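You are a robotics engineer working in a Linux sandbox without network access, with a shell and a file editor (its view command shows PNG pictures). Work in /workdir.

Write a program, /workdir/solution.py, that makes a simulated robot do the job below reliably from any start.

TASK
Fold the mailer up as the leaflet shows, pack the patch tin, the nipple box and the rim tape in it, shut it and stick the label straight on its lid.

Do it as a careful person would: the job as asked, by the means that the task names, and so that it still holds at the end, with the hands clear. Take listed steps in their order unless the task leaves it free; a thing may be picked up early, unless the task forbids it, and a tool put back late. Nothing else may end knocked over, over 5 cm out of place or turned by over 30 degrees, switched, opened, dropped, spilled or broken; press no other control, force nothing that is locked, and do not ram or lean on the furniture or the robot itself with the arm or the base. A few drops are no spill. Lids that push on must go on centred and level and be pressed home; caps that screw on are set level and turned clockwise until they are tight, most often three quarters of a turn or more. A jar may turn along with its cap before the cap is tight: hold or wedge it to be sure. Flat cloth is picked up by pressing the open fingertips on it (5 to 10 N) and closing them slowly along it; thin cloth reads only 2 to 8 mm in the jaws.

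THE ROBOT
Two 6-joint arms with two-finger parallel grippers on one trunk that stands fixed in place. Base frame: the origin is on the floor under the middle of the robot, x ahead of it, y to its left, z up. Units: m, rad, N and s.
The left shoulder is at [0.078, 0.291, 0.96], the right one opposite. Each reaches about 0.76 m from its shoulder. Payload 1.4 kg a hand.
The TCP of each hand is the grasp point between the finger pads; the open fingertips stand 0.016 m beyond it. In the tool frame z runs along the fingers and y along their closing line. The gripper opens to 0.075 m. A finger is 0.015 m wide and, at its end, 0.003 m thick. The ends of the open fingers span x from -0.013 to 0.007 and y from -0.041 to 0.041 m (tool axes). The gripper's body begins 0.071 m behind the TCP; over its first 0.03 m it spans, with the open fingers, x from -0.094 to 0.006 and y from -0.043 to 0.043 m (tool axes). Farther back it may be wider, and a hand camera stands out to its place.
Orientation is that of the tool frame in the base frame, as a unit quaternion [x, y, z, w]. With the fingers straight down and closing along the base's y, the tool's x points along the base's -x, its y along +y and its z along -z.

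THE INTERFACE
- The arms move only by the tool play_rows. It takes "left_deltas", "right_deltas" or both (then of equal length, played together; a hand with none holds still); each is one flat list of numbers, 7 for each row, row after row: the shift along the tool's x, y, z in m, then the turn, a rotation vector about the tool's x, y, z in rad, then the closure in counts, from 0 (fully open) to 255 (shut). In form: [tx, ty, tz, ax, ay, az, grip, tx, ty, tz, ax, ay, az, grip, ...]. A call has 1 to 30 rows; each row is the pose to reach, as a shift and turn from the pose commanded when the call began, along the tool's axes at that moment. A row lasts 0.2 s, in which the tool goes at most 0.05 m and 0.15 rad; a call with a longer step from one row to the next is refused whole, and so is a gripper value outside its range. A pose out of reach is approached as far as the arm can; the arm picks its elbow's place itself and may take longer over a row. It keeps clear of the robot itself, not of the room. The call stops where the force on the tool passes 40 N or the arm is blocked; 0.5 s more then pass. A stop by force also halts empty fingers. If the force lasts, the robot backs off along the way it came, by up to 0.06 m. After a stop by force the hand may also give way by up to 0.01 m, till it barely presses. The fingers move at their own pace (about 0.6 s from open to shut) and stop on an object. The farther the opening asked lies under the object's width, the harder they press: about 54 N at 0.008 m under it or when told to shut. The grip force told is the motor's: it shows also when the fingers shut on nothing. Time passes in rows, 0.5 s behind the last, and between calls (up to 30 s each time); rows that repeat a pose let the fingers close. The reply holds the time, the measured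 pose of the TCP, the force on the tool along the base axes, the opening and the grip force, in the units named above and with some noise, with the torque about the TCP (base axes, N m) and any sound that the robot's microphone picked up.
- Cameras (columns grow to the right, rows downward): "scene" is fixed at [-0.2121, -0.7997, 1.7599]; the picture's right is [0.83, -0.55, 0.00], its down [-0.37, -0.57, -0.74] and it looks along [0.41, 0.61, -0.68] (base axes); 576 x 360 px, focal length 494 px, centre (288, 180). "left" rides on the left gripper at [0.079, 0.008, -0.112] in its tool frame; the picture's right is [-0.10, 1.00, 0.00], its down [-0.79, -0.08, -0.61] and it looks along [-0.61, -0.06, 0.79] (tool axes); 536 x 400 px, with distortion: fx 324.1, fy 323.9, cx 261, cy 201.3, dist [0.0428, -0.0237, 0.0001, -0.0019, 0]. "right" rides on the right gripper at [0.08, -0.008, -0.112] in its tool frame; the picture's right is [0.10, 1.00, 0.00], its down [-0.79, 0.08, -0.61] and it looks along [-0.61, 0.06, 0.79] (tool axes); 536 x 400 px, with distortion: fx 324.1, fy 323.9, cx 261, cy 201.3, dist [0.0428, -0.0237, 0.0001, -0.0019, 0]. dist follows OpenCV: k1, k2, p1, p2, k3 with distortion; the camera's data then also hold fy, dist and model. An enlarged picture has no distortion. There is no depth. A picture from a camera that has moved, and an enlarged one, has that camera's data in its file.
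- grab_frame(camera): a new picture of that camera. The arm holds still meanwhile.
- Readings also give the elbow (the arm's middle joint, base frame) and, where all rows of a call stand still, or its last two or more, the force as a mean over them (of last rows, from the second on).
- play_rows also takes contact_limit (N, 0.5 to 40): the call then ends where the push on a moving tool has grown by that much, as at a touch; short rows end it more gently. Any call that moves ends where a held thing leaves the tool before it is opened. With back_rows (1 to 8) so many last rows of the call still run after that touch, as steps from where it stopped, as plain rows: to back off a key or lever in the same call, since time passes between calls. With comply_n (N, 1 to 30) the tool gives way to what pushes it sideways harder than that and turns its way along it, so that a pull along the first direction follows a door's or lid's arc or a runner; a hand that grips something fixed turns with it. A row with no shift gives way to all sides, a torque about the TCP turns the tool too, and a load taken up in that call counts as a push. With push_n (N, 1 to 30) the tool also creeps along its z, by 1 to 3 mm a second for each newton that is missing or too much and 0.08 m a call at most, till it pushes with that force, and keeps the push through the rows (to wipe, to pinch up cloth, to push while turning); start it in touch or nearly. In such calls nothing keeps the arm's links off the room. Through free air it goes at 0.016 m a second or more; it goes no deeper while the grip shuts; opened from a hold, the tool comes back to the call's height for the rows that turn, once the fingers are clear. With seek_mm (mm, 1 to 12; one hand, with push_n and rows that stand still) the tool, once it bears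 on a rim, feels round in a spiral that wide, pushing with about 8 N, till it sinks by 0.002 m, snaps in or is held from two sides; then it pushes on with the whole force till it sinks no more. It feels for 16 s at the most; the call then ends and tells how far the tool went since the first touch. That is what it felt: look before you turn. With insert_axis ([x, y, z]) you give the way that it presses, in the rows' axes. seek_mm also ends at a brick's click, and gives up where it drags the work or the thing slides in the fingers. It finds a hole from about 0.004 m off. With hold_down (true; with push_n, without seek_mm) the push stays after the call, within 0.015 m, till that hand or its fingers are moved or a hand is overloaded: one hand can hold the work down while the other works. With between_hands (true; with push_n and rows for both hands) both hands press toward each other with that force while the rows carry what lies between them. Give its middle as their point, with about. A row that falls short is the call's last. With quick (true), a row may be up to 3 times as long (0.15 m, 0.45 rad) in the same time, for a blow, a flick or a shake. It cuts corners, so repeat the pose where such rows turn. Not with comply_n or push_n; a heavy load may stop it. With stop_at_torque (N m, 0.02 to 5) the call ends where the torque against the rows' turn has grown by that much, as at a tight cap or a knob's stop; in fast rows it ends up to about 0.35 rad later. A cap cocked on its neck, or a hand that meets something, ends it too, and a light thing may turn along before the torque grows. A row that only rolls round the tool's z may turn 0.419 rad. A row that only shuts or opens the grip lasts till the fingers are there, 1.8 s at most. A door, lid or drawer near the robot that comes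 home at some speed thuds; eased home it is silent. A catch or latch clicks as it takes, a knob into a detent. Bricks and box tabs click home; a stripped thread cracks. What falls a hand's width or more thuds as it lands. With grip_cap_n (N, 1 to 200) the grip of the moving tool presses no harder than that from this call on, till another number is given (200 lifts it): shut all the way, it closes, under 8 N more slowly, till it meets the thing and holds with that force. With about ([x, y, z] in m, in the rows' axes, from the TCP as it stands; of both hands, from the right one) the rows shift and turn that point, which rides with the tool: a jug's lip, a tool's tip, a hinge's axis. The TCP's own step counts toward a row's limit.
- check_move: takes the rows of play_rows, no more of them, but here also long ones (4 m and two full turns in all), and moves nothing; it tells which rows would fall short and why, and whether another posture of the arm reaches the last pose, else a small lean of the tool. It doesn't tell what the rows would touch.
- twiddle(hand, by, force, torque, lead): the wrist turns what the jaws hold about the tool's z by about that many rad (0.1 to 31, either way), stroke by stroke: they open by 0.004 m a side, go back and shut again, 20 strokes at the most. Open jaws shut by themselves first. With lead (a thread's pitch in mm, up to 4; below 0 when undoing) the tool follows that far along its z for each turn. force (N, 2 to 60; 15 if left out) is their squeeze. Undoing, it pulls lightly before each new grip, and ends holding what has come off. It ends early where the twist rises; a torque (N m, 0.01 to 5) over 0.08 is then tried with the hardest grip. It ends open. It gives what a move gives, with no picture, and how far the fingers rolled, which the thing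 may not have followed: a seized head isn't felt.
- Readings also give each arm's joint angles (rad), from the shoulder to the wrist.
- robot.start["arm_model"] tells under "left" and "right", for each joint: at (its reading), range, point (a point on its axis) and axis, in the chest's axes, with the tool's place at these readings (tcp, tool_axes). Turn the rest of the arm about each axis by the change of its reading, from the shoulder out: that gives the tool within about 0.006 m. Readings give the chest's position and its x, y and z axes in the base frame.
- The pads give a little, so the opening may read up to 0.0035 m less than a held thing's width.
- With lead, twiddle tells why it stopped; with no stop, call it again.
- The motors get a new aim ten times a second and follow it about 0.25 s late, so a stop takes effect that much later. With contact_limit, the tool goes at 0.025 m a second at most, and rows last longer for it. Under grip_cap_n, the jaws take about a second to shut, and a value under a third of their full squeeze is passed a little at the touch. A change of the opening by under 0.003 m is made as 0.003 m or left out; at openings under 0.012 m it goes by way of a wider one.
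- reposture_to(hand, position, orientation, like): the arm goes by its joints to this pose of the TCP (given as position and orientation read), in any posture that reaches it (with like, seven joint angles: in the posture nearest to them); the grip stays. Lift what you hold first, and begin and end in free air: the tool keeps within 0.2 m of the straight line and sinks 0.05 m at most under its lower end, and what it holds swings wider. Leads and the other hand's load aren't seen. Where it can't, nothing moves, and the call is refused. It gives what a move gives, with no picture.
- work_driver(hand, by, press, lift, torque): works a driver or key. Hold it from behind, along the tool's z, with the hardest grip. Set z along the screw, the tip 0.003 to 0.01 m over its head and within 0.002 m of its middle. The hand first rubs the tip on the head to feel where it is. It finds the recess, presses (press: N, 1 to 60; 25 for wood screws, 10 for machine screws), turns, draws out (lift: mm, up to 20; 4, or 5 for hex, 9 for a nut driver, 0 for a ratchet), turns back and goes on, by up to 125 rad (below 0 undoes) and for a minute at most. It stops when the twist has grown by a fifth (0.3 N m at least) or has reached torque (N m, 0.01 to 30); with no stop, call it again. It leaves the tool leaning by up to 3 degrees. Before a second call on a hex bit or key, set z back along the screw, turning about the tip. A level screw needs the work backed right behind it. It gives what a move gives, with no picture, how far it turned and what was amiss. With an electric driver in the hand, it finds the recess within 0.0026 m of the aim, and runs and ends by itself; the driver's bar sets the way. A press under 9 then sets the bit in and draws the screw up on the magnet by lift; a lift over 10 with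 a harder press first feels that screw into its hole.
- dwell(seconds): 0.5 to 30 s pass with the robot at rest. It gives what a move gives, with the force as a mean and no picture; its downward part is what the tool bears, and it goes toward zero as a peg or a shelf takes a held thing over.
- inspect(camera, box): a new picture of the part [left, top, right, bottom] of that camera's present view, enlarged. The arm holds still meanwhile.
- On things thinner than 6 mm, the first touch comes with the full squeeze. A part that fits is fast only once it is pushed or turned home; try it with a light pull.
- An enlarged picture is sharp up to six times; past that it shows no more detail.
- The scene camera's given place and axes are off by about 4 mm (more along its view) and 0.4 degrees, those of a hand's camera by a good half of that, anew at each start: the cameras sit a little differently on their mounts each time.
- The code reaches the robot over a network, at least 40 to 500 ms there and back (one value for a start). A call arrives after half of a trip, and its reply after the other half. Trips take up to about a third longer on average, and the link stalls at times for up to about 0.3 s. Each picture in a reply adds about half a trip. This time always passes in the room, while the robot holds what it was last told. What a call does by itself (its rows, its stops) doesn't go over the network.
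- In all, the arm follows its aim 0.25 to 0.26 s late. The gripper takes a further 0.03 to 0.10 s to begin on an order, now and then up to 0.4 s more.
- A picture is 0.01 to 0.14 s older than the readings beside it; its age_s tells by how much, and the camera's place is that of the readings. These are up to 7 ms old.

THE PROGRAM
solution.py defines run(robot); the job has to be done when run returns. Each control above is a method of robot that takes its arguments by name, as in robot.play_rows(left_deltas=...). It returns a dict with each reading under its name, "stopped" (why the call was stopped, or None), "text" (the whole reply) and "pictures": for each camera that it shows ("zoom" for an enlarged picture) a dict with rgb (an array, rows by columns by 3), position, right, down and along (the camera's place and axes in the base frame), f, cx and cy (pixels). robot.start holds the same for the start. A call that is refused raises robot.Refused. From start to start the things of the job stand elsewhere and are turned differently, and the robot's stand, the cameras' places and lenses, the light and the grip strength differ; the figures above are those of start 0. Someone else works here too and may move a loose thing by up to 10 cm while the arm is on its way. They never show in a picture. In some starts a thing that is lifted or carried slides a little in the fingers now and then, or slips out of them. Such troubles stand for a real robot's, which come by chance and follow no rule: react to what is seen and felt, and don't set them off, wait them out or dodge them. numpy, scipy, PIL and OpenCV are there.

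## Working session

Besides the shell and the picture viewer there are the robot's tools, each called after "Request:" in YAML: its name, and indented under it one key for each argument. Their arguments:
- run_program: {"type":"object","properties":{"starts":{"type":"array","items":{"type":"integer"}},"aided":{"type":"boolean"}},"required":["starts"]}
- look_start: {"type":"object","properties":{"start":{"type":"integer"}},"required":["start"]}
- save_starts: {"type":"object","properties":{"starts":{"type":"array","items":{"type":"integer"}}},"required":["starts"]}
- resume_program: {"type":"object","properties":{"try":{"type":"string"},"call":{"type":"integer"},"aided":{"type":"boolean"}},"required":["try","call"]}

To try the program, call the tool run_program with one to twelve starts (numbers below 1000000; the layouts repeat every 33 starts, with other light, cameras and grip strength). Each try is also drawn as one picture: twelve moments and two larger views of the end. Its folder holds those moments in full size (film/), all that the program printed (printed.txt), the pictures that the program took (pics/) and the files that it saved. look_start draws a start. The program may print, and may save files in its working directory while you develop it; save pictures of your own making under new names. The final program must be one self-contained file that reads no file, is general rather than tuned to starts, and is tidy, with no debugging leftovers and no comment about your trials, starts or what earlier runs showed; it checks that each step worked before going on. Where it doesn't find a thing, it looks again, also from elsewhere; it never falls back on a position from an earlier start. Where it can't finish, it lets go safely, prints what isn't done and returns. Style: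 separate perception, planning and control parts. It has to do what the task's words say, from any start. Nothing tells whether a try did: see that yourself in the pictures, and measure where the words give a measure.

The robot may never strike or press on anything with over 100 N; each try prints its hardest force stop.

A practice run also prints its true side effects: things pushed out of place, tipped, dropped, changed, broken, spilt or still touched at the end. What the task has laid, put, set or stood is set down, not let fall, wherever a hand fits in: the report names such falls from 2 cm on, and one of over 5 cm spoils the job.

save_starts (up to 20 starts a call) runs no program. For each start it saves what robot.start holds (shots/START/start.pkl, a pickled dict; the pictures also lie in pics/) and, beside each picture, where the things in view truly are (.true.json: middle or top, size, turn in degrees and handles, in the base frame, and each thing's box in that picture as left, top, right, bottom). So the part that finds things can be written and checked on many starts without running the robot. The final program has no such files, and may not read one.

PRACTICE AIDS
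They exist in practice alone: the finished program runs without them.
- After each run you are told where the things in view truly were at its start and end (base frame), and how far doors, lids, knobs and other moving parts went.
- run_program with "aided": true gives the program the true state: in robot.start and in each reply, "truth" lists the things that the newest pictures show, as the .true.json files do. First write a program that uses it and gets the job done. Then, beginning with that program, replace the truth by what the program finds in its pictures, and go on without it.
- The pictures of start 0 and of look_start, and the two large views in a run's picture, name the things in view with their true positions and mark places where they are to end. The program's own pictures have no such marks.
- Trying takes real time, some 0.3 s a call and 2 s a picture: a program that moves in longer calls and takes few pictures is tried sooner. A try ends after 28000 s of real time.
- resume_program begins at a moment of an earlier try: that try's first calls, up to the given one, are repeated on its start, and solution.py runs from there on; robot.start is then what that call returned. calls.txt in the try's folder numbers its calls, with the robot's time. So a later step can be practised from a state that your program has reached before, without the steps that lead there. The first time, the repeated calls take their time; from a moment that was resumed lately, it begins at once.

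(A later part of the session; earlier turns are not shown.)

Request:
resume_program:
  try: "runs/007_start3"
  call: 17
  aided: true

```text
start 3: the program ran to its end; ended at 73 s after 19 calls; force stops 0; side effects: post box is still touched; picture: runs/013_start3/film.png
truly, at the start (base frame, m): mailer middle [0.408, 0.012, 0.731], turned -91.0 degrees; patch tin middle [0.557, -0.332, 0.742], turned 161.0 degrees; mailer inside top [0.412, 0.012, 0.733], turned -91.0 degrees; nipple box middle [0.583, -0.265, 0.742], turned 152.0 degrees; rim tape middle [0.616, -0.198, 0.742], turned 157.0 degrees; label middle [0.422, 0.416, 0.805], turned -115.0 degrees; mailer left front ear middle [0.318, 0.123, 0.731], turned to -0.0 degrees (shut 90.0, open 0.0); mailer left outer wall middle [0.409, 0.137, 0.731], turned to -0.0 degrees (shut 90.0, open 0.0); mailer front wall middle [0.315, 0.013, 0.731], turned to 0.0 degrees (shut 90.0, open 0.0); mailer left wall top middle [0.41, 0.177, 0.731], turned to 0.0 degrees (shut 90.0, open 0.0); mailer left inner wall middle [0.41, 0.216, 0.731], turned to 0.0 degrees (shut 90.0, open 0.0); mailer left back ear middle [0.501, 0.121, 0.731], turned to 0.0 degrees (shut 90.0, open 0.0); mailer right front ear middle [0.315, -0.097, 0.731], turned to -0.0 degrees (shut 90.0, open 0.0); mailer back wall middle [0.501, 0.011, 0.731], turned to -0.0 degrees (shut 90.0, open 0.0); mailer right outer wall middle [0.406, -0.113, 0.731], turned to -0.0 degrees (shut 90.0, open 0.0); mailer left lid wing middle [0.593, 0.114, 0.731], turned to 0.0 degrees (shut 90.0, open 0.0)
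truly, at the end (base frame, m): mailer middle [0.409, 0.009, 0.731], turned -90.0 degrees; mailer inside top [0.413, 0.009, 0.733], turned -90.0 degrees; label middle [0.422, 0.416, 0.805], turned -115.0 degrees; mailer back wall middle [0.502, 0.008, 0.731], turned to -0.0 degrees (shut 90.0, open 0.0); mailer front wall middle [0.316, 0.009, 0.732], turned to 1.0 degrees (shut 90.0, open 0.0); mailer right back ear middle [0.5, -0.102, 0.732], turned to 0.0 degrees (shut 90.0, open 0.0); mailer right outer wall middle [0.408, -0.116, 0.732], turned to 0.0 degrees (shut 90.0, open 0.0); mailer left back ear middle [0.501, 0.118, 0.732], turned to 0.0 degrees (shut 90.0, open 0.0); mailer right front ear middle [0.317, -0.101, 0.732], turned to -0.0 degrees (shut 90.0, open 0.0); mailer lid middle [0.593, 0.008, 0.732], turned to 0.1 degrees (shut 90.0, open 0.0); mailer left outer wall middle [0.41, 0.134, 0.732], turned to 0.0 degrees (shut 90.0, open 0.0); mailer left front ear middle [0.318, 0.119, 0.732], turned to -0.0 degrees (shut 90.0, open 0.0); mailer right wall top middle [0.408, -0.156, 0.732], turned to -0.0 degrees (shut 90.0, open 0.0); mailer right lid wing middle [0.592, -0.097, 0.732], turned to 0.0 degrees (shut 90.0, open 0.0); mailer left lid wing middle [0.594, 0.112, 0.732], turned to 0.0 degrees (shut 90.0, open 0.0); mailer left wall top middle [0.41, 0.174, 0.732], turned to -0.0 degrees (shut 90.0, open 0.0)
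truly, parts that move: mailer left front ear turns from 90 (shut) to 0 (open) degrees: -0 at the start, -0 to -0 on the way, -0 at the end; mailer left outer wall turns from 90 (shut) to 0 (open) degrees: -0 at the start, -0 to -0 on the way, 0 at the end; mailer front wall turns from 90 (shut) to 0 (open) degrees: 0 at the start, 0 to 1.3 on the way, 1 at the end; mailer left wall top turns from 90 (shut) to 0 (open) degrees: 0 at the start, 0 to 0 on the way, -0 at the end; mailer left inner wall turns from 90 (shut) to 0 (open) degrees: 0 at the start, 0 to 0 on the way, 0 at the end; mailer left back ear turns from 90 (shut) to 0 (open) degrees: 0 at the start, 0 to 0 on the way, 0 at the end; mailer right front ear turns from 90 (shut) to 0 (open) degrees: -0 at the start, -0 to -0 on the way, -0 at the end; mailer back wall turns from 90 (shut) to 0 (open) degrees: -0 at the start, -0 to 2.1 on the way, -0 at the end
  [19] hold l tip [22.7 43.5 -0.5] aim-at [-2.7  1.5 -8.5] F [-2.4  2.   7.5] w 0.0
[ 0.  -1.  -0.3]
  [20] over r tip [  25.2 -140.6   59.8] aim-at [-0.2  0.6  0.2] F [ 4.  -1.4  0.6] w 75.0
SAVED held after call 20
  [21] down r tip [  24.3 -136.2   -1.1] aim-at [ 0.7  1.2 -0.9] F [ 0.  -0.9  1.8] w 75.0
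  [22] in r tip [  26.3 -127.1   -1. ] aim-at [-1.3  7.1 -0.5] F [ 1.6 -3.6 -1.3] w 75.0
  [23] th 10 r tip [  27.2 -126.3    7.3] aim-at [-2.2  7.3  2.3] F [-0.7 -2.7 -2.1] w 75.0
[24] th10: BW=2 FW=1 | M=[0.409, 0.009, 0.734] yaw -90.0 tilt 2
  [25] th 20 r tip [  24.2 -119.3   19.5] aim-at [0.8 3.1 0.7] F [-1.4  1.2 -1.2] w 75.0
[26] th20: FW=1 | M=[0.409, 0.009, 0.731] yaw -90.0 tilt 0
  [27] th 30 r tip [  24.5 -114.6   29.7] aim-at [0.5 3.1 0.6] F [ 2.6 -1.1 -0.4] w 75.0
[28] th30: FW=1 | M=[0.409, 0.009, 0.731] yaw -90.0 tilt 0
  [29] th 40 r tip [  25.2 -107.4   38.2] aim-at [-0.2  2.3  1.1] F [-0.4 -0.6  0.1] w 75.0
[30] th40: FW=1 | M=[0.409, 0.009, 0.731] yaw -90.0 tilt 0
  [31] th 50 r tip [ 24.8 -99.1  47.4] aim-at [ 0.2  1.8 -0.2] F [-0.2 -0.6 -1.3] w 75.0
[32] th50: FW=1 | M=[0.409, 0.009, 0.731] yaw -90.0 tilt 0
[34] off: FW=1 | M=[0.409, 0.009, 0.731] yaw -90.0 tilt 0
[36] later: FW=1 | M=[0.409, 0.009, 0.731] yaw -90.0 tilt 0
SAVED lifted after call 36
```

```bash
cd /workdir; ls; cat b.sh; wc -l src/*.py; cat src/kin.py src/arm.py
```

```text
__pycache__
an1.py
an2.py
an3.py
an4.py
b.sh
calall.pkl
geo.py
outl.py
pics
rect.py
runs
shots
solution.py
src
start0
sv.py
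tools.py
v
#!/bin/bash
cat src/kin.py src/arm.py src/v1.py src/dev.py "$@" > solution.py; python3 -m py_compile solution.py
  160 src/arm.py
   74 src/dev.py
   17 src/e1.py
   14 src/e2.py
   26 src/e3.py
   50 src/e_cal.py
   64 src/e_cal2.py
   90 src/kin.py
   88 src/v0.py
  118 src/v1.py
  701 total
import time
import numpy as np
import cv2
from scipy.optimize import least_squares
from scipy.spatial.transform import Rotation


def rot(vec):
    return cv2.Rodrigues(np.asarray(vec, float).reshape(3, 1))[0]


def rotvec(matrix):
    return Rotation.from_matrix(matrix).as_rotvec()


def pose(position=(0, 0, 0), rotation=None):
    out = np.eye(4)
    out[:3, 3] = position
    if rotation is not None:
        out[:3, :3] = rotation
    return out


def inv(T):
    return pose(-T[:3, :3].T @ T[:3, 3], T[:3, :3].T)


def apply(T, points):
    return np.asarray(points, float) @ T[:3, :3].T + T[:3, 3]


def unit(v):
    v = np.asarray(v, float)
    return v / np.linalg.norm(v)


def blend(A, B, s):
    turn = rotvec(A[:3, :3].T @ B[:3, :3])
    return pose(A[:3, 3] + s * (B[:3, 3] - A[:3, 3]), A[:3, :3] @ rot(s * turn))


def gap(A, B):
    return np.linalg.norm(A[:3, 3] - B[:3, 3]), np.linalg.norm(rotvec(A[:3, :3].T @ B[:3, :3]))


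JOINTS = [0, 1, 3, 4, 5, 6]


class Chain:
    """Kinematics of one arm in the base frame."""

    def __init__(self, model, chest):
        self.at = np.array(model["at"])[JOINTS]
        self.limits = np.array(model["range"])[JOINTS]
        self.points = apply(chest, np.array(model["point"])[JOINTS])
        self.axes = np.array([unit(chest[:3, :3] @ a) for a in np.array(model["axis"])[JOINTS]])
        u, _, vt = np.linalg.svd(np.array(model["tool_axes"]).T)
        self.tool = chest @ pose(model["tcp"], u @ vt)

    def frames(self, q):
        T, points, axes = np.eye(4), [], []
        for p, a, d in zip(self.points, self.axes, q - self.at):
            points.append(T[:3, :3] @ p + T[:3, 3])
            axes.append(T[:3, :3] @ a)
            R = rot(a * d)
            T = T @ pose(p - R @ p, R)
        return T @ self.tool, np.array(points), np.array(axes)

    def fk(self, q):
        return self.frames(q)[0]

    def jacobian(self, q):
        T, points, axes = self.frames(q)
        return T, np.vstack([np.cross(axes, T[:3, 3] - points).T, axes.T])

    def ik(self, target, q, steps=40, clip=True):
        weight = np.array([1, 1, 1, 0.2, 0.2, 0.2])
        q = np.array(q, float)
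        for _ in range(steps):
            T, J = self.jacobian(q)
            e = weight * np.r_[target[:3, 3] - T[:3, 3], rotvec(target[:3, :3] @ T[:3, :3].T)]
            miss = np.linalg.norm(e)
            if miss < 2e-6:
                break
            J = weight[:, None] * J
            step = np.linalg.solve(J.T @ J + (1e-6 + 0.05 * miss ** 2) * np.eye(6), J.T @ e)
            q += step * min(1.0, 0.5 / (np.abs(step).max() + 1e-12))
            if clip:
                q = np.clip(q, self.limits[:, 0], self.limits[:, 1])
        return q, miss


def twist(x):
    return pose(x[:3], rot(x[3:]))


def untwist(T):
    return np.r_[T[:3, 3], rotvec(T[:3, :3])]


def tool_axes(fingers, back):
    """Tool orientation with its z along `fingers` and its x (the camera's side) toward `back`."""
    z = unit(fingers)
    x = unit(np.asarray(back, float) - z * np.dot(back, z))
    return np.stack([x, np.cross(z, x), z], 1)


# Errors of an arm: joint zeros, camera mount (shift, turn), foot shift, foot tilt.
ERROR_MEAN = np.array([-2, 5, 8, 5, -5, -8, 0, 1, 2, 2, 0, 0, 6, 0, 0, 0, -20]) / 1000
ERROR_SPREAD = np.array([15, 10, 8, 35, 40, 40, 2.7, 2.2, 2.5, 4, 4, 4, 6, 3, 3, 6, 5]) / 1000
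FLEX = np.array([0, 0.7, 0.9, 10.3, 12.6, 0]) / 1000
MASSES = np.array([1.2, 0.9, 0.4, 0.4, 0.8])


class Arm:
    """One arm: what it was told, what it reads, and where its hand truly is."""

    def __init__(self, side, start):
        self.side = side
        self.sign = 1 if side == "left" else -1
        self.chain = Chain(start["arm_model"][side], pose(start["chest position"], np.array(start["chest axes"]).T))
        self.errors = ERROR_MEAN.copy()
        self.read(start)
        self.aim_q = self.q.copy()
        self.grip = 0
        self.mount = None

    def read(self, reply):
        reading = pose(reply[self.side + "_position"], Rotation.from_quat(reply[self.side + "_orientation"]).as_matrix())
        self.q = self.chain.ik(reading, np.array(reply[self.side + "_joint angles"])[JOINTS], clip=False)[0]
        self.force = np.array(reply[self.side + "_wrist_force"])
        self.width = reply[self.side + "_grip_width"]

    def bend(self, q, errors):
        """What the links' angles have beyond the motors' readings."""
        T, points, axes = self.chain.frames(q)
        centres = np.array([(points[1] + points[2]) / 2, (points[2] + points[3]) / 2, points[3], points[4],
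                            points[5] + 0.05 * T[:3, 2] + 0.02 * T[:3, 0]])
        weight = np.cumsum(MASSES[::-1])[::-1]
        arm = np.cumsum((centres * MASSES[:, None])[::-1], 0)[::-1] - weight[:, None] * points[1:]
        torque = -9.81 * (axes[1:, 0] * arm[:, 1] - axes[1:, 1] * arm[:, 0])
        return errors[:6] + FLEX * np.r_[0, torque]

    def foot(self, errors):
        R, p = rot([errors[15], errors[16], 0]), self.chain.points[0]
        return pose(p - R @ p + errors[12:15], R)

    def true(self, q, errors=None):
        errors = self.errors if errors is None else errors
        return self.foot(errors) @ self.chain.fk(q + self.bend(q, errors))

    def camera(self, q, errors=None):
        errors = self.errors if errors is None else errors
        return self.true(q, errors) @ self.mount @ twist(errors[6:12])

    def solve(self, target, seed):
        """Motor angles that put the hand truly at the target, and by how much that misses."""
        goal, q = inv(self.foot(self.errors)) @ target, seed
        for _ in range(2):
            bend = self.bend(q, self.errors)
            q, miss = self.chain.ik(goal, q + bend, clip=False)
            q = q - bend
        q_in = np.clip(q, self.chain.limits[:, 0] + 0.02, self.chain.limits[:, 1] - 0.02)
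        return q_in, miss + 0.2 * np.abs(q - q_in).max()

    @property
    def at(self):
        return self.true(self.q)

    @property
    def aim(self):
        return self.true(self.aim_q)


class Trouble(Exception):
    """A step did not work out."""


def line(A, B, speed=0.12, spin=0.55):
    distance, angle = gap(A, B)
    n = int(max(1, np.ceil(distance / (0.2 * speed)), np.ceil(angle / (0.2 * spin))))
    return [blend(A, B, (i + 1) / n) for i in range(n)]


class Rig:
    """Moves both arms along paths of true hand poses."""

    def __init__(self, robot):
        self.robot = robot
        self.left, self.right = self.arms = [Arm(side, robot.start) for side in ("left", "right")]
        for arm in self.arms:
            if arm.side in robot.start["pictures"]:
                arm.mount = inv(arm.chain.fk(arm.q)) @ View(robot.start["pictures"][arm.side]).T
        self.reply = robot.start

    def other(self, arm):
        return self.right if arm is self.left else self.left

    def take(self, reply):
        self.reply = reply
        for arm in self.arms:
            arm.read(reply)
        return reply

    def joints_for(self, arm, path):
        out, q = [], arm.aim_q
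        for T in path:
            q, miss = arm.solve(T, q)
            if miss > 0.003:
                raise Trouble(f"the {arm.side} hand cannot reach {np.round(T[:3, 3], 3)}")
            out.append(q)
        return out

    def play_joints(self, tracks, grips=None, **options):
        """Plays joint tracks together; returns why it stopped, or None."""
        count = max(len(track) for track in tracks.values())
        for first in range(0, count, 30):
            rows, last = {}, {}
            for arm, track in tracks.items():
                back, rows[arm.side + "_deltas"] = inv(arm.chain.fk(arm.aim_q)), []
                wanted = np.atleast_1d((grips or {}).get(arm, arm.grip))
                for i in range(first, min(count, first + 30)):
                    last[arm] = track[min(i, len(track) - 1)]
                    arm.grip = float(wanted[min(i, len(wanted) - 1)])
                    rows[arm.side + "_deltas"] += [*untwist(back @ arm.chain.fk(last[arm])).tolist(), arm.grip]
            stopped = self.take(self.robot.play_rows(**rows, **options))["stopped"]
            for arm in tracks:
                arm.aim_q = arm.q.copy() if stopped else last[arm]
            if stopped:
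                return stopped
        return None

    def play(self, paths, grips=None, **options):
        return self.play_joints({arm: self.joints_for(arm, path) for arm, path in paths.items()}, grips, **options)

    def move(self, arm, *stations, speed=0.12, spin=0.55, grip=None, **options):
        path, here = [], arm.aim
        for station in stations:
            path += line(here, station, speed, spin)
            here = station
        return self.play({arm: path}, None if grip is None else {arm: grip}, **options)

    def set_grip(self, arm, grip, **options):
        return self.play_joints({arm: [arm.aim_q]}, {arm: grip}, **options)

    def look(self, arm):
        view = View(self.robot.grab_frame(camera=arm.side)["pictures"][arm.side])
        view.q = arm.chain.ik(view.T @ inv(arm.mount), arm.q, clip=False)[0]
        view.T = arm.camera(view.q)
        return view
```

```bash
cd /workdir; cat src/v1.py src/dev.py; cat src/e3.py; cat sv.py tools.py
```

```text
HALF = [(0, -118.2), (5.3, -119.5), (9.3, -123.4), (11, -129.2), (84.8, -129.2), (84.8, -127), (111, -125.2), (136, -111),
        (136, -64), (132, -60), (84.8, -60), (84.8, -56.4), (88.2, -56.4), (93, -57.7), (160, -57.7), (160, -53.5),
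        (237, -50.5), (237, -41), (239.5, -38.5), (239.5, -21), (237, -18.5), (237, 18.5), (239.5, 21), (239.5, 38.5),
        (237, 41), (237, 50.5), (160, 53.5), (160, 57.7), (93, 57.7), (88.2, 56.4), (84.8, 56.4), (84.8, 60), (132, 60),
        (136, 64), (136, 111), (111, 125.2), (84.8, 127), (84.8, 129.2), (76.6, 129.2), (76.6, 131.8), (87, 133.3),
        (94.2, 135.8), (107.5, 143), (117.5, 151.6), (129.2, 164.2), (139.5, 178.3), (139.5, 209.5), (76.6, 231.5),
        (76.6, 238), (71.9, 238), (71.9, 283), (70.5, 291), (65.4, 299), (58, 303.8), (50, 305.3)]
OUTLINE = np.array(HALF + [(-u, v) for u, v in HALF[:0:-1]]) / 1000


class View:
    def __init__(self, d):
        self.rgb = np.asarray(d["rgb"])
        u, _, vt = np.linalg.svd(np.stack([d["right"], d["down"], d["along"]], 1))
        self.T = pose(d["position"], u @ vt)
        self.f = np.array([d["f"], d.get("fy", d["f"])])
        self.c = np.array([d["cx"], d["cy"]]) - 0.5
        self.dist = np.array(d["dist"], float) if "dist" in d else None

    def project(self, P, T=None):
        T = self.T if T is None else T
        Q = (np.asarray(P, float) - T[:3, 3]) @ T[:3, :3]
        z = np.maximum(Q[..., 2], 1e-3)
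        x, y = Q[..., 0] / z, Q[..., 1] / z
        if self.dist is not None:
            k1, k2, p1, p2, k3 = self.dist
            r2 = np.minimum(x * x + y * y, 1.6)
            s = 1 + r2 * (k1 + r2 * (k2 + r2 * k3))
            x, y = x * s + 2 * p1 * x * y + p2 * (r2 + 2 * x * x), y * s + p1 * (r2 + 2 * y * y) + 2 * p2 * x * y
        return np.stack([x, y], -1) * self.f + self.c


def sample(img, px):
    px = px.astype(np.float32)
    return cv2.remap(img, px[..., 0], px[..., 1], cv2.INTER_LINEAR, borderMode=cv2.BORDER_REPLICATE)


def edge_samples(poly, step=0.005):
    P, N = [], []
    for a, b in zip(poly, np.roll(poly, -1, 0)):
        L = np.linalg.norm(b - a)
        if L < 0.007:
            continue
        n = max(1, int(L / step))
        for s in (np.arange(n) + 0.5) / n:
            p = a + (b - a) * s
            if 0.054 < abs(p[1]) < 0.062 and abs(p[0]) < 0.138 or 0.124 < p[1] < 0.135 and abs(p[0]) < 0.1 or abs(p[0]) > 0.2375:
                continue
            P.append([*p, 0]); N.append([(b - a)[1] / L, -(b - a)[0] / L, 0])
    return np.array(P), np.array(N)


def fit_camera(view, M, T0):
    P, N = edge_samples(OUTLINE)
    P, N = apply(M, P), N @ M[:3, :3].T
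    im = view.rgb.astype(np.float32)
    feat = cv2.GaussianBlur(im[..., 0] - im[..., 2], (0, 0), 0.7)
    dark = cv2.morphologyEx((cv2.GaussianBlur(im.max(2), (0, 0), 1) < 85).astype(np.uint8), cv2.MORPH_OPEN, np.ones((5, 5)))
    dark = cv2.dilate(dark, np.ones((7, 7))).astype(np.float32)
    T = T0
    H, W = feat.shape
    for reach in (30, 24, 16, 10, 6, 4, 3, 3):
        p = view.project(P, T)
        t = view.project(P + 0.001 * np.cross(M[:3, 2], N), T) - p
        n = np.stack([t[:, 1], -t[:, 0]], 1); n /= np.linalg.norm(n, axis=1)[:, None] + 1e-9
        n *= np.sign(np.sum(n * (view.project(P + 0.001 * N, T) - p), 1))[:, None]
        s = np.arange(-reach - 2, reach + 2.1, 0.5)
        line = p[:, None] + s[None, :, None] * n[:, None]
        prof = sample(feat, line)
        g = (prof[:, :-4] - prof[:, 4:]); bad = sample(dark, line)[:, 2:-2] > 0
        g[bad] = 0
        k = np.clip(np.argmax(g * np.exp(-0.5 * (s[2:-2] / reach / 1.2) ** 2), 1), 1, g.shape[1] - 2); i = np.arange(len(P))
        a, b, c = g[i, k - 1], g[i, k], g[i, k + 1]
        off = s[2:-2][k] + 0.5 * np.clip(0.5 * (a - c) / (a - 2 * b + c - 1e-6), -1, 1)
        ok = (b > 10) & (a > 0) & (c > 0) & (p[:, 0] > 3) & (p[:, 0] < W - 4) & (p[:, 1] > 3) & (p[:, 1] < H - 4) & (sample(dark, p[:, None])[:, 0] == 0)
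        hit = p + off[:, None] * n
        def res(x):
            return np.r_[np.sum((view.project(P[ok], T @ twist(x)) - hit[ok]) * n[ok], 1), x[:3] * (300 if reach > 8 else 10)]
        sol = least_squares(res, np.zeros(6), loss="cauchy", f_scale=max(0.4, reach / 6), x_scale=0.01)
        T = T @ twist(sol.x)
    r = sol.fun[:-3]
    return T, np.sum(np.abs(r) < 0.7), np.median(np.abs(r)), hit[ok], sol.jac


def sight_blank(view, M, wide):
    """The camera's pose in the blank's frame, and the weight of that measurement."""
    best = None
    for ax, ay in [(a, b) for a in (-0.05, 0, 0.05) for b in (-0.05, 0, 0.05)] if wide else [(0, 0)]:
        fit = fit_camera(view, M, view.T @ twist(np.array([0, 0, 0, ax, ay, 0])))
        if best is None or fit[1] > best[1]:
            best = fit
    T, count, _, _, J = best
    if count < 55:
        return None
    C = np.linalg.inv(J.T @ J / 0.25 ** 2 / 6) + np.diag([0.0003 ** 2] * 3 + [0.0012 ** 2] * 3)
    return inv(M) @ T, np.linalg.cholesky(np.linalg.inv(C)).T


def flat(x, y, yaw, z=0.733):
    return pose([x, y, z], rot([0, 0, yaw]))


def adjust(arms, sightings, M):
    """Fits the arms' errors and the blank's place to all sightings."""
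    n = len(ERROR_MEAN)
    def residuals(x):
        B = flat(*x[-3:])
        out = [(x[i * n:(i + 1) * n] - ERROR_MEAN) / ERROR_SPREAD for i in range(2)]
        for arm, q, seen, weight in sightings:
            i = arms.index(arm)
            out.append(weight @ untwist(inv(B @ seen) @ arm.camera(q, x[i * n:(i + 1) * n])))
        return np.concatenate(out)
    x = np.r_[arms[0].errors, arms[1].errors, M[:2, 3], np.arctan2(M[1, 0], M[0, 0])]
    fit = least_squares(residuals, x, x_scale=0.01, loss="soft_l1", f_scale=2.5, max_nfev=12)
    for i, arm in enumerate(arms):
        arm.errors = fit.x[i * n:(i + 1) * n]
    return flat(*fit.x[-3:]), np.sqrt(np.mean(fit.fun ** 2))


import pickle, os
np.set_printoptions(precision=1, suppress=True, linewidth=200)
class Spy:
    def __init__(self, robot):
        self._r = robot; self.start = robot.start; self.Refused = robot.Refused; self.n = 0; self.truth = {}
        self._note(robot.start)
    def _note(self, r):
        for t in r.get("truth", []) or []: self.truth[t["name"]] = t
        self.last = r.get("truth", [])
    def __getattr__(self, name):
        def call(**kw):
            r = getattr(self._r, name)(**kw); self.n += 1; self._note(r)
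            if r.get("stopped") and name != "check_move": print(f"  [{self.n}] stopped:", r["stopped"])
            if name in ("play_rows", "reposture_to", "dwell"):
                for l in r["text"].split("\n"):
                    if not l.startswith(("left_", "right_", "time:", "chest ", "left joints allow", "right joints allow", "stopped")): print(f"  [{self.n}] TEXT", l[:300])
            return r
        return call
def short(n): return "".join(w[0] for w in n.replace("mailer ", "").split()).upper()
def angles(robot):
    return " ".join(f"{short(t['name'])}={t['now']:.0f}" for t in sorted(robot.last, key=lambda t: t["name"]) if "now" in t and abs(t["now"]) > 0.4) + "".join(f" | M={t['centre']} yaw {t['yaw']} tilt {t['tilt']}" for t in robot.last if t["name"] == "mailer")
def shot(rig, tag, at=None, w=0.3):
    robot = rig.robot
    if not hasattr(rig, "scene"):
        rig.scene = View(robot.grab_frame(camera="scene")["pictures"]["scene"])
    v = rig.scene; at = np.asarray(rig.M[:3, 3] + [0, 0, 0.04] if at is None else at)
    p = v.project(at); s = max(12, w * v.f[0] / np.linalg.norm(at - v.T[:3, 3]))
    r = robot.inspect(camera="scene", box=[int(max(0, p[0] - s)), int(max(0, p[1] - s * .62)), int(min(576, p[0] + s)), int(min(360, p[1] + s * .62))])
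    rig.nshot = getattr(rig, "nshot", 0) + 1
    cv2.imwrite(f"s{rig.nshot:02d}_{tag}.png", r["pictures"]["zoom"]["rgb"][:, :, ::-1])
    print(f"[{robot.n}] {tag}:", angles(robot))
def state(rig, arm, tag="", point=(0, 0, 0.016)):
    Mi = inv(rig.M); tip = lambda T: apply(Mi @ T, point) * 1e3
    print(f"  [{rig.robot.n}] {tag} {arm.side[0]} tip", tip(arm.at), "aim-at", tip(arm.aim) - tip(arm.at), "F", Mi[:3, :3] @ arm.force, "w %.1f" % (arm.width * 1e3))
def save(rig, name):
    d = dict(M=rig.M, scene=getattr(rig, "scene", None) and rig.scene.__dict__, n=rig.robot.n, arms=[a.__dict__ | {"chain": a.chain.__dict__} for a in rig.arms])
    pickle.dump(d, open(name + ".pkl", "wb")); print("SAVED", name, "after call", rig.robot.n)
def restore(robot, path):
    d = pickle.load(open(path, "rb")); rig = Rig.__new__(Rig); rig.robot = robot; rig.M = d["M"]; robot.n = d["n"]; rig.arms = []
    for a in d["arms"]:
        arm = Arm.__new__(Arm); arm.__dict__ = a; c = Chain.__new__(Chain); c.__dict__ = a["chain"]; arm.chain = c; rig.arms.append(arm)
    rig.left, rig.right = rig.arms
    if d["scene"]: rig.scene = View.__new__(View); rig.scene.__dict__ = d["scene"]
    return rig
def park_pose(arm): return pose([0.27, 0.36 * arm.sign, 0.98], tool_axes([0, 0, -1], [-1, 0, 0]))
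def jmove(rig, arm, T, grip=None):
    q, miss = arm.solve(T, arm.aim_q)
    assert miss < 0.002, miss
    n = int(np.ceil(max(np.abs(q - arm.aim_q).max() / 0.1, gap(T, arm.aim)[0] / 0.035, gap(T, arm.aim)[1] / 0.12, 1)))
    return rig.play_joints({arm: [arm.aim_q + (q - arm.aim_q) * (i + 1) / n for i in range(n)]}, None if grip is None else {arm: grip})
def calibrate(rig, M):
    rig.play({a: line(a.aim, park_pose(a), 0.2) for a in rig.arms})
    seen = []
    for arm in rig.arms:
        n = 0
        for az, lean, roll, dist, off in ((0.0, 0.15, 0, 0.36, 0.05), (-0.9, 0.3, 0.3, 0.30, 0.04), (0.9, 0.3, -0.3, 0.30, 0.04), (0.9, -0.1, 0.3, 0.3, 0.03), (0, -0.15, 0, 0.27, 0.0), (-0.9, -0.1, -0.3, 0.3, 0.03), (-0.3, 0.45, -0.3, 0.28, 0.05)):
            d = M[:3, 3] - arm.chain.points[0]; base = np.arctan2(d[1], d[0])
            R = rot([0, 0, base]) @ rot([roll, 0, 0]) @ rot([0, 0, az]) @ rot([0, lean, 0]) @ tool_axes([0, 0, -1], [-1, 0, 0])
            sight = R @ unit([-0.52, 0, 0.85])
            T = pose(M[:3, 3] + M[:3, 1] * off - sight * dist - R @ [0.08, 0, -0.112], R)
            if arm.solve(T, arm.aim_q)[1] > 0.001 or T[2, 3] < 0.79 or T[0, 3] < 0.2: print("skip", arm.side, az, lean, T[:3, 3] * 1e3); continue
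            jmove(rig, arm, T); v = rig.look(arm); s = sight_blank(v, M, n < 2)
            if s is None: print("no sight"); continue
            seen.append((arm, v.q, *s)); n += 1
            if n <= 2: M, rms = adjust(rig.arms, seen, M)
        jmove(rig, arm, park_pose(arm))
    M, rms = adjust(rig.arms, seen, M)
    print("calibrated", len(seen), "rms %.2f" % rms, M[:3, 3] * 1e3, np.degrees(np.arctan2(M[1, 0], M[0, 0])), *[a.errors * 1e3 for a in rig.arms], sep="\n ")
    return M
def tipat(M, p, fingers=(0, 0, -1), back=(0, -1, 0), point=(0, 0, 0.016)):
    R = tool_axes(fingers, back)
    return M @ pose(np.asarray(p) / 1000 - R @ point, R)

def run(robot):
    robot = Spy(robot); rig = restore(robot, "/workdir/runs/007_start3/cal.pkl"); M = rig.M
    L, R = rig.left, rig.right
    H = lambda z: tipat(M, (20, 45, z), fingers=(0.6, -0.15, -0.8), back=(0, -1, 0))
    jmove(rig, L, H(60), 255)
    rig.move(L, H(-9), speed=0.06); state(rig, L, "hold")
    def P(v, z, lean=15):
        s, c = np.sin(np.radians(lean)), np.cos(np.radians(lean))
        return tipat(M, (25, v, z), fingers=(0, s, -c), back=(1, 0, 0), point=pt)
    pt = (-0.002, 0.0375, 0.016)
    print((inv(M) @ P(0, 0))[:3, 1])
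    def A(r, th, lean=15):
        return P(-56.5 - r * np.cos(np.radians(th)), -1.5 + r * np.sin(np.radians(th)), lean)
    jmove(rig, R, P(-140, 60), 0)
    state(rig, R, "over", pt)
    if gap(R.at, R.aim)[0] > 0.006: return
    save(rig, "held")
    look = lambda tag: shot(rig, tag, apply(M, [0.0, -0.07, 0.03]), 0.16)
    rig.move(R, P(-135, -2), speed=0.06); state(rig, R, "down", pt)
    rig.move(R, P(-120, -1.5), speed=0.015); state(rig, R, "in", pt)
    for a, b in ((0, 10), (10, 20), (20, 30), (30, 40), (40, 50)):
        rig.move(R, *[A(63.5, t) for t in np.linspace(a, b, 4)[1:]], speed=0.02); state(rig, R, f"th {b}", pt); look(f"th{b}")
    rig.move(R, A(90, 50)); look("off")
    rig.take(robot.dwell(seconds=10)); look("later")
    save(rig, "lifted")
import sys,glob,os
from tools import *
run=sorted(glob.glob('runs/*'),key=lambda p:int(os.path.basename(p).split('_')[0]))[-1] if len(sys.argv)<2 or sys.argv[1]=='-' else sys.argv[1]
pats=sys.argv[2].split(',') if len(sys.argv)>2 else ['s*.png']
fs=[f for p in pats for f in sorted(glob.glob(run+'/'+p))]
fs=[f for f in fs if '/000_' not in f]
cols=int(sys.argv[3]) if len(sys.argv)>3 else 3
w=int(sys.argv[4]) if len(sys.argv)>4 else 480
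grid(fs,'v/a.png',cols=cols,size=(w,int(w*0.66))); print(run,len(fs))
import json, numpy as np, cv2, glob
def load(p):
    d=json.load(open(p.replace('.png','.json')))
    d={k:(np.array(v) if isinstance(v,list) else v) for k,v in d.items()}
    d['rgb']=cv2.imread(p)[:,:,::-1].copy()
    return d
def proj(c,P):
    P=np.asarray(P,float)-c['position']
    z=P@c['along']; x=P@c['right']/z; y=P@c['down']/z
    if 'dist' in c:
        k1,k2,p1,p2,k3=c['dist']; r2=x*x+y*y; s=1+k1*r2+k2*r2*r2+k3*r2**3
        x,y=x*s+2*p1*x*y+p2*(r2+2*x*x), y*s+p1*(r2+2*y*y)+2*p2*x*y
    return np.stack([c['f']*x+c['cx']-0.5,c.get('fy',c['f'])*y+c['cy']-0.5],-1)
def grid(files,out,cols=3,scale=1.0,size=(576,400)):
    ims=[]
    for f in files:
        im=cv2.imread(f) if isinstance(f,str) else f
        t=np.zeros((size[1],size[0],3),np.uint8); s=min(size[0]/im.shape[1],size[1]/im.shape[0])
        if abs(s-1)>0.01: im=cv2.resize(im,None,fx=s,fy=s,interpolation=cv2.INTER_AREA)
        t[:im.shape[0],:im.shape[1]]=im[:size[1],:size[0]]
        if isinstance(f,str): cv2.putText(t,f.split('/')[-1][:-4],(4,14),0,0.5,(0,255,255),1)
        ims.append(t)
    while len(ims)%cols: ims.append(np.zeros_like(ims[0]))
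    g=np.vstack([np.hstack(ims[i:i+cols]) for i in range(0,len(ims),cols)])
    if scale!=1: g=cv2.resize(g,None,fx=scale,fy=scale,interpolation=cv2.INTER_AREA)
    cv2.imwrite(out,g)
FLAT={'mailer':{'centre':(0,0)},'front wall':{'centre':(0,-92.9),'pivot':(0,-56.5)},'back wall':{'centre':(0,92.9),'pivot':(0,56.5)},'lid':{'centre':(0,183.8),'pivot':(0,129.2)}}
for sd,sg in (('left',-1),('right',1)):
    for n,d in {'front ear':{'centre':(110.1,-91.7),'pivot':(84.8,-93.8)},'back ear':{'centre':(110.1,91.7),'pivot':(84.8,93.8)},'outer wall':{'centre':(125.05,0),'pivot':(88.3,0)},'wall top':{'centre':(164.7,0),'pivot':(161.3,0)},'inner wall':{'centre':(204.15,0),'pivot':(168,0)}}.items():
        FLAT[sd+' '+n]={k:(sg*v[0],v[1]) for k,v in d.items()}
def truepose(truth,z=0.733):
    A,B=[],[]
    for t in truth:
        n=t['name'].replace('mailer ','')
        for k,v in FLAT.get(n,{}).items():
            if abs(t.get('now',0))<0.6 and abs(t[k][2]-0.7315)<0.002: A.append(np.array(v)/1000); B.append(t[k][:2])
    A,B=np.array(A),np.array(B); a,b=A-A.mean(0),B-B.mean(0)
    th=np.arctan2((a[:,0]*b[:,1]-a[:,1]*b[:,0]).sum(),(a*b).sum())
    M=np.eye(4); M[:2,:2]=[[np.cos(th),-np.sin(th)],[np.sin(th),np.cos(th)]]; M[:2,3]=B.mean(0)-M[:2,:2]@A.mean(0); M[2,3]=z
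    return M
```

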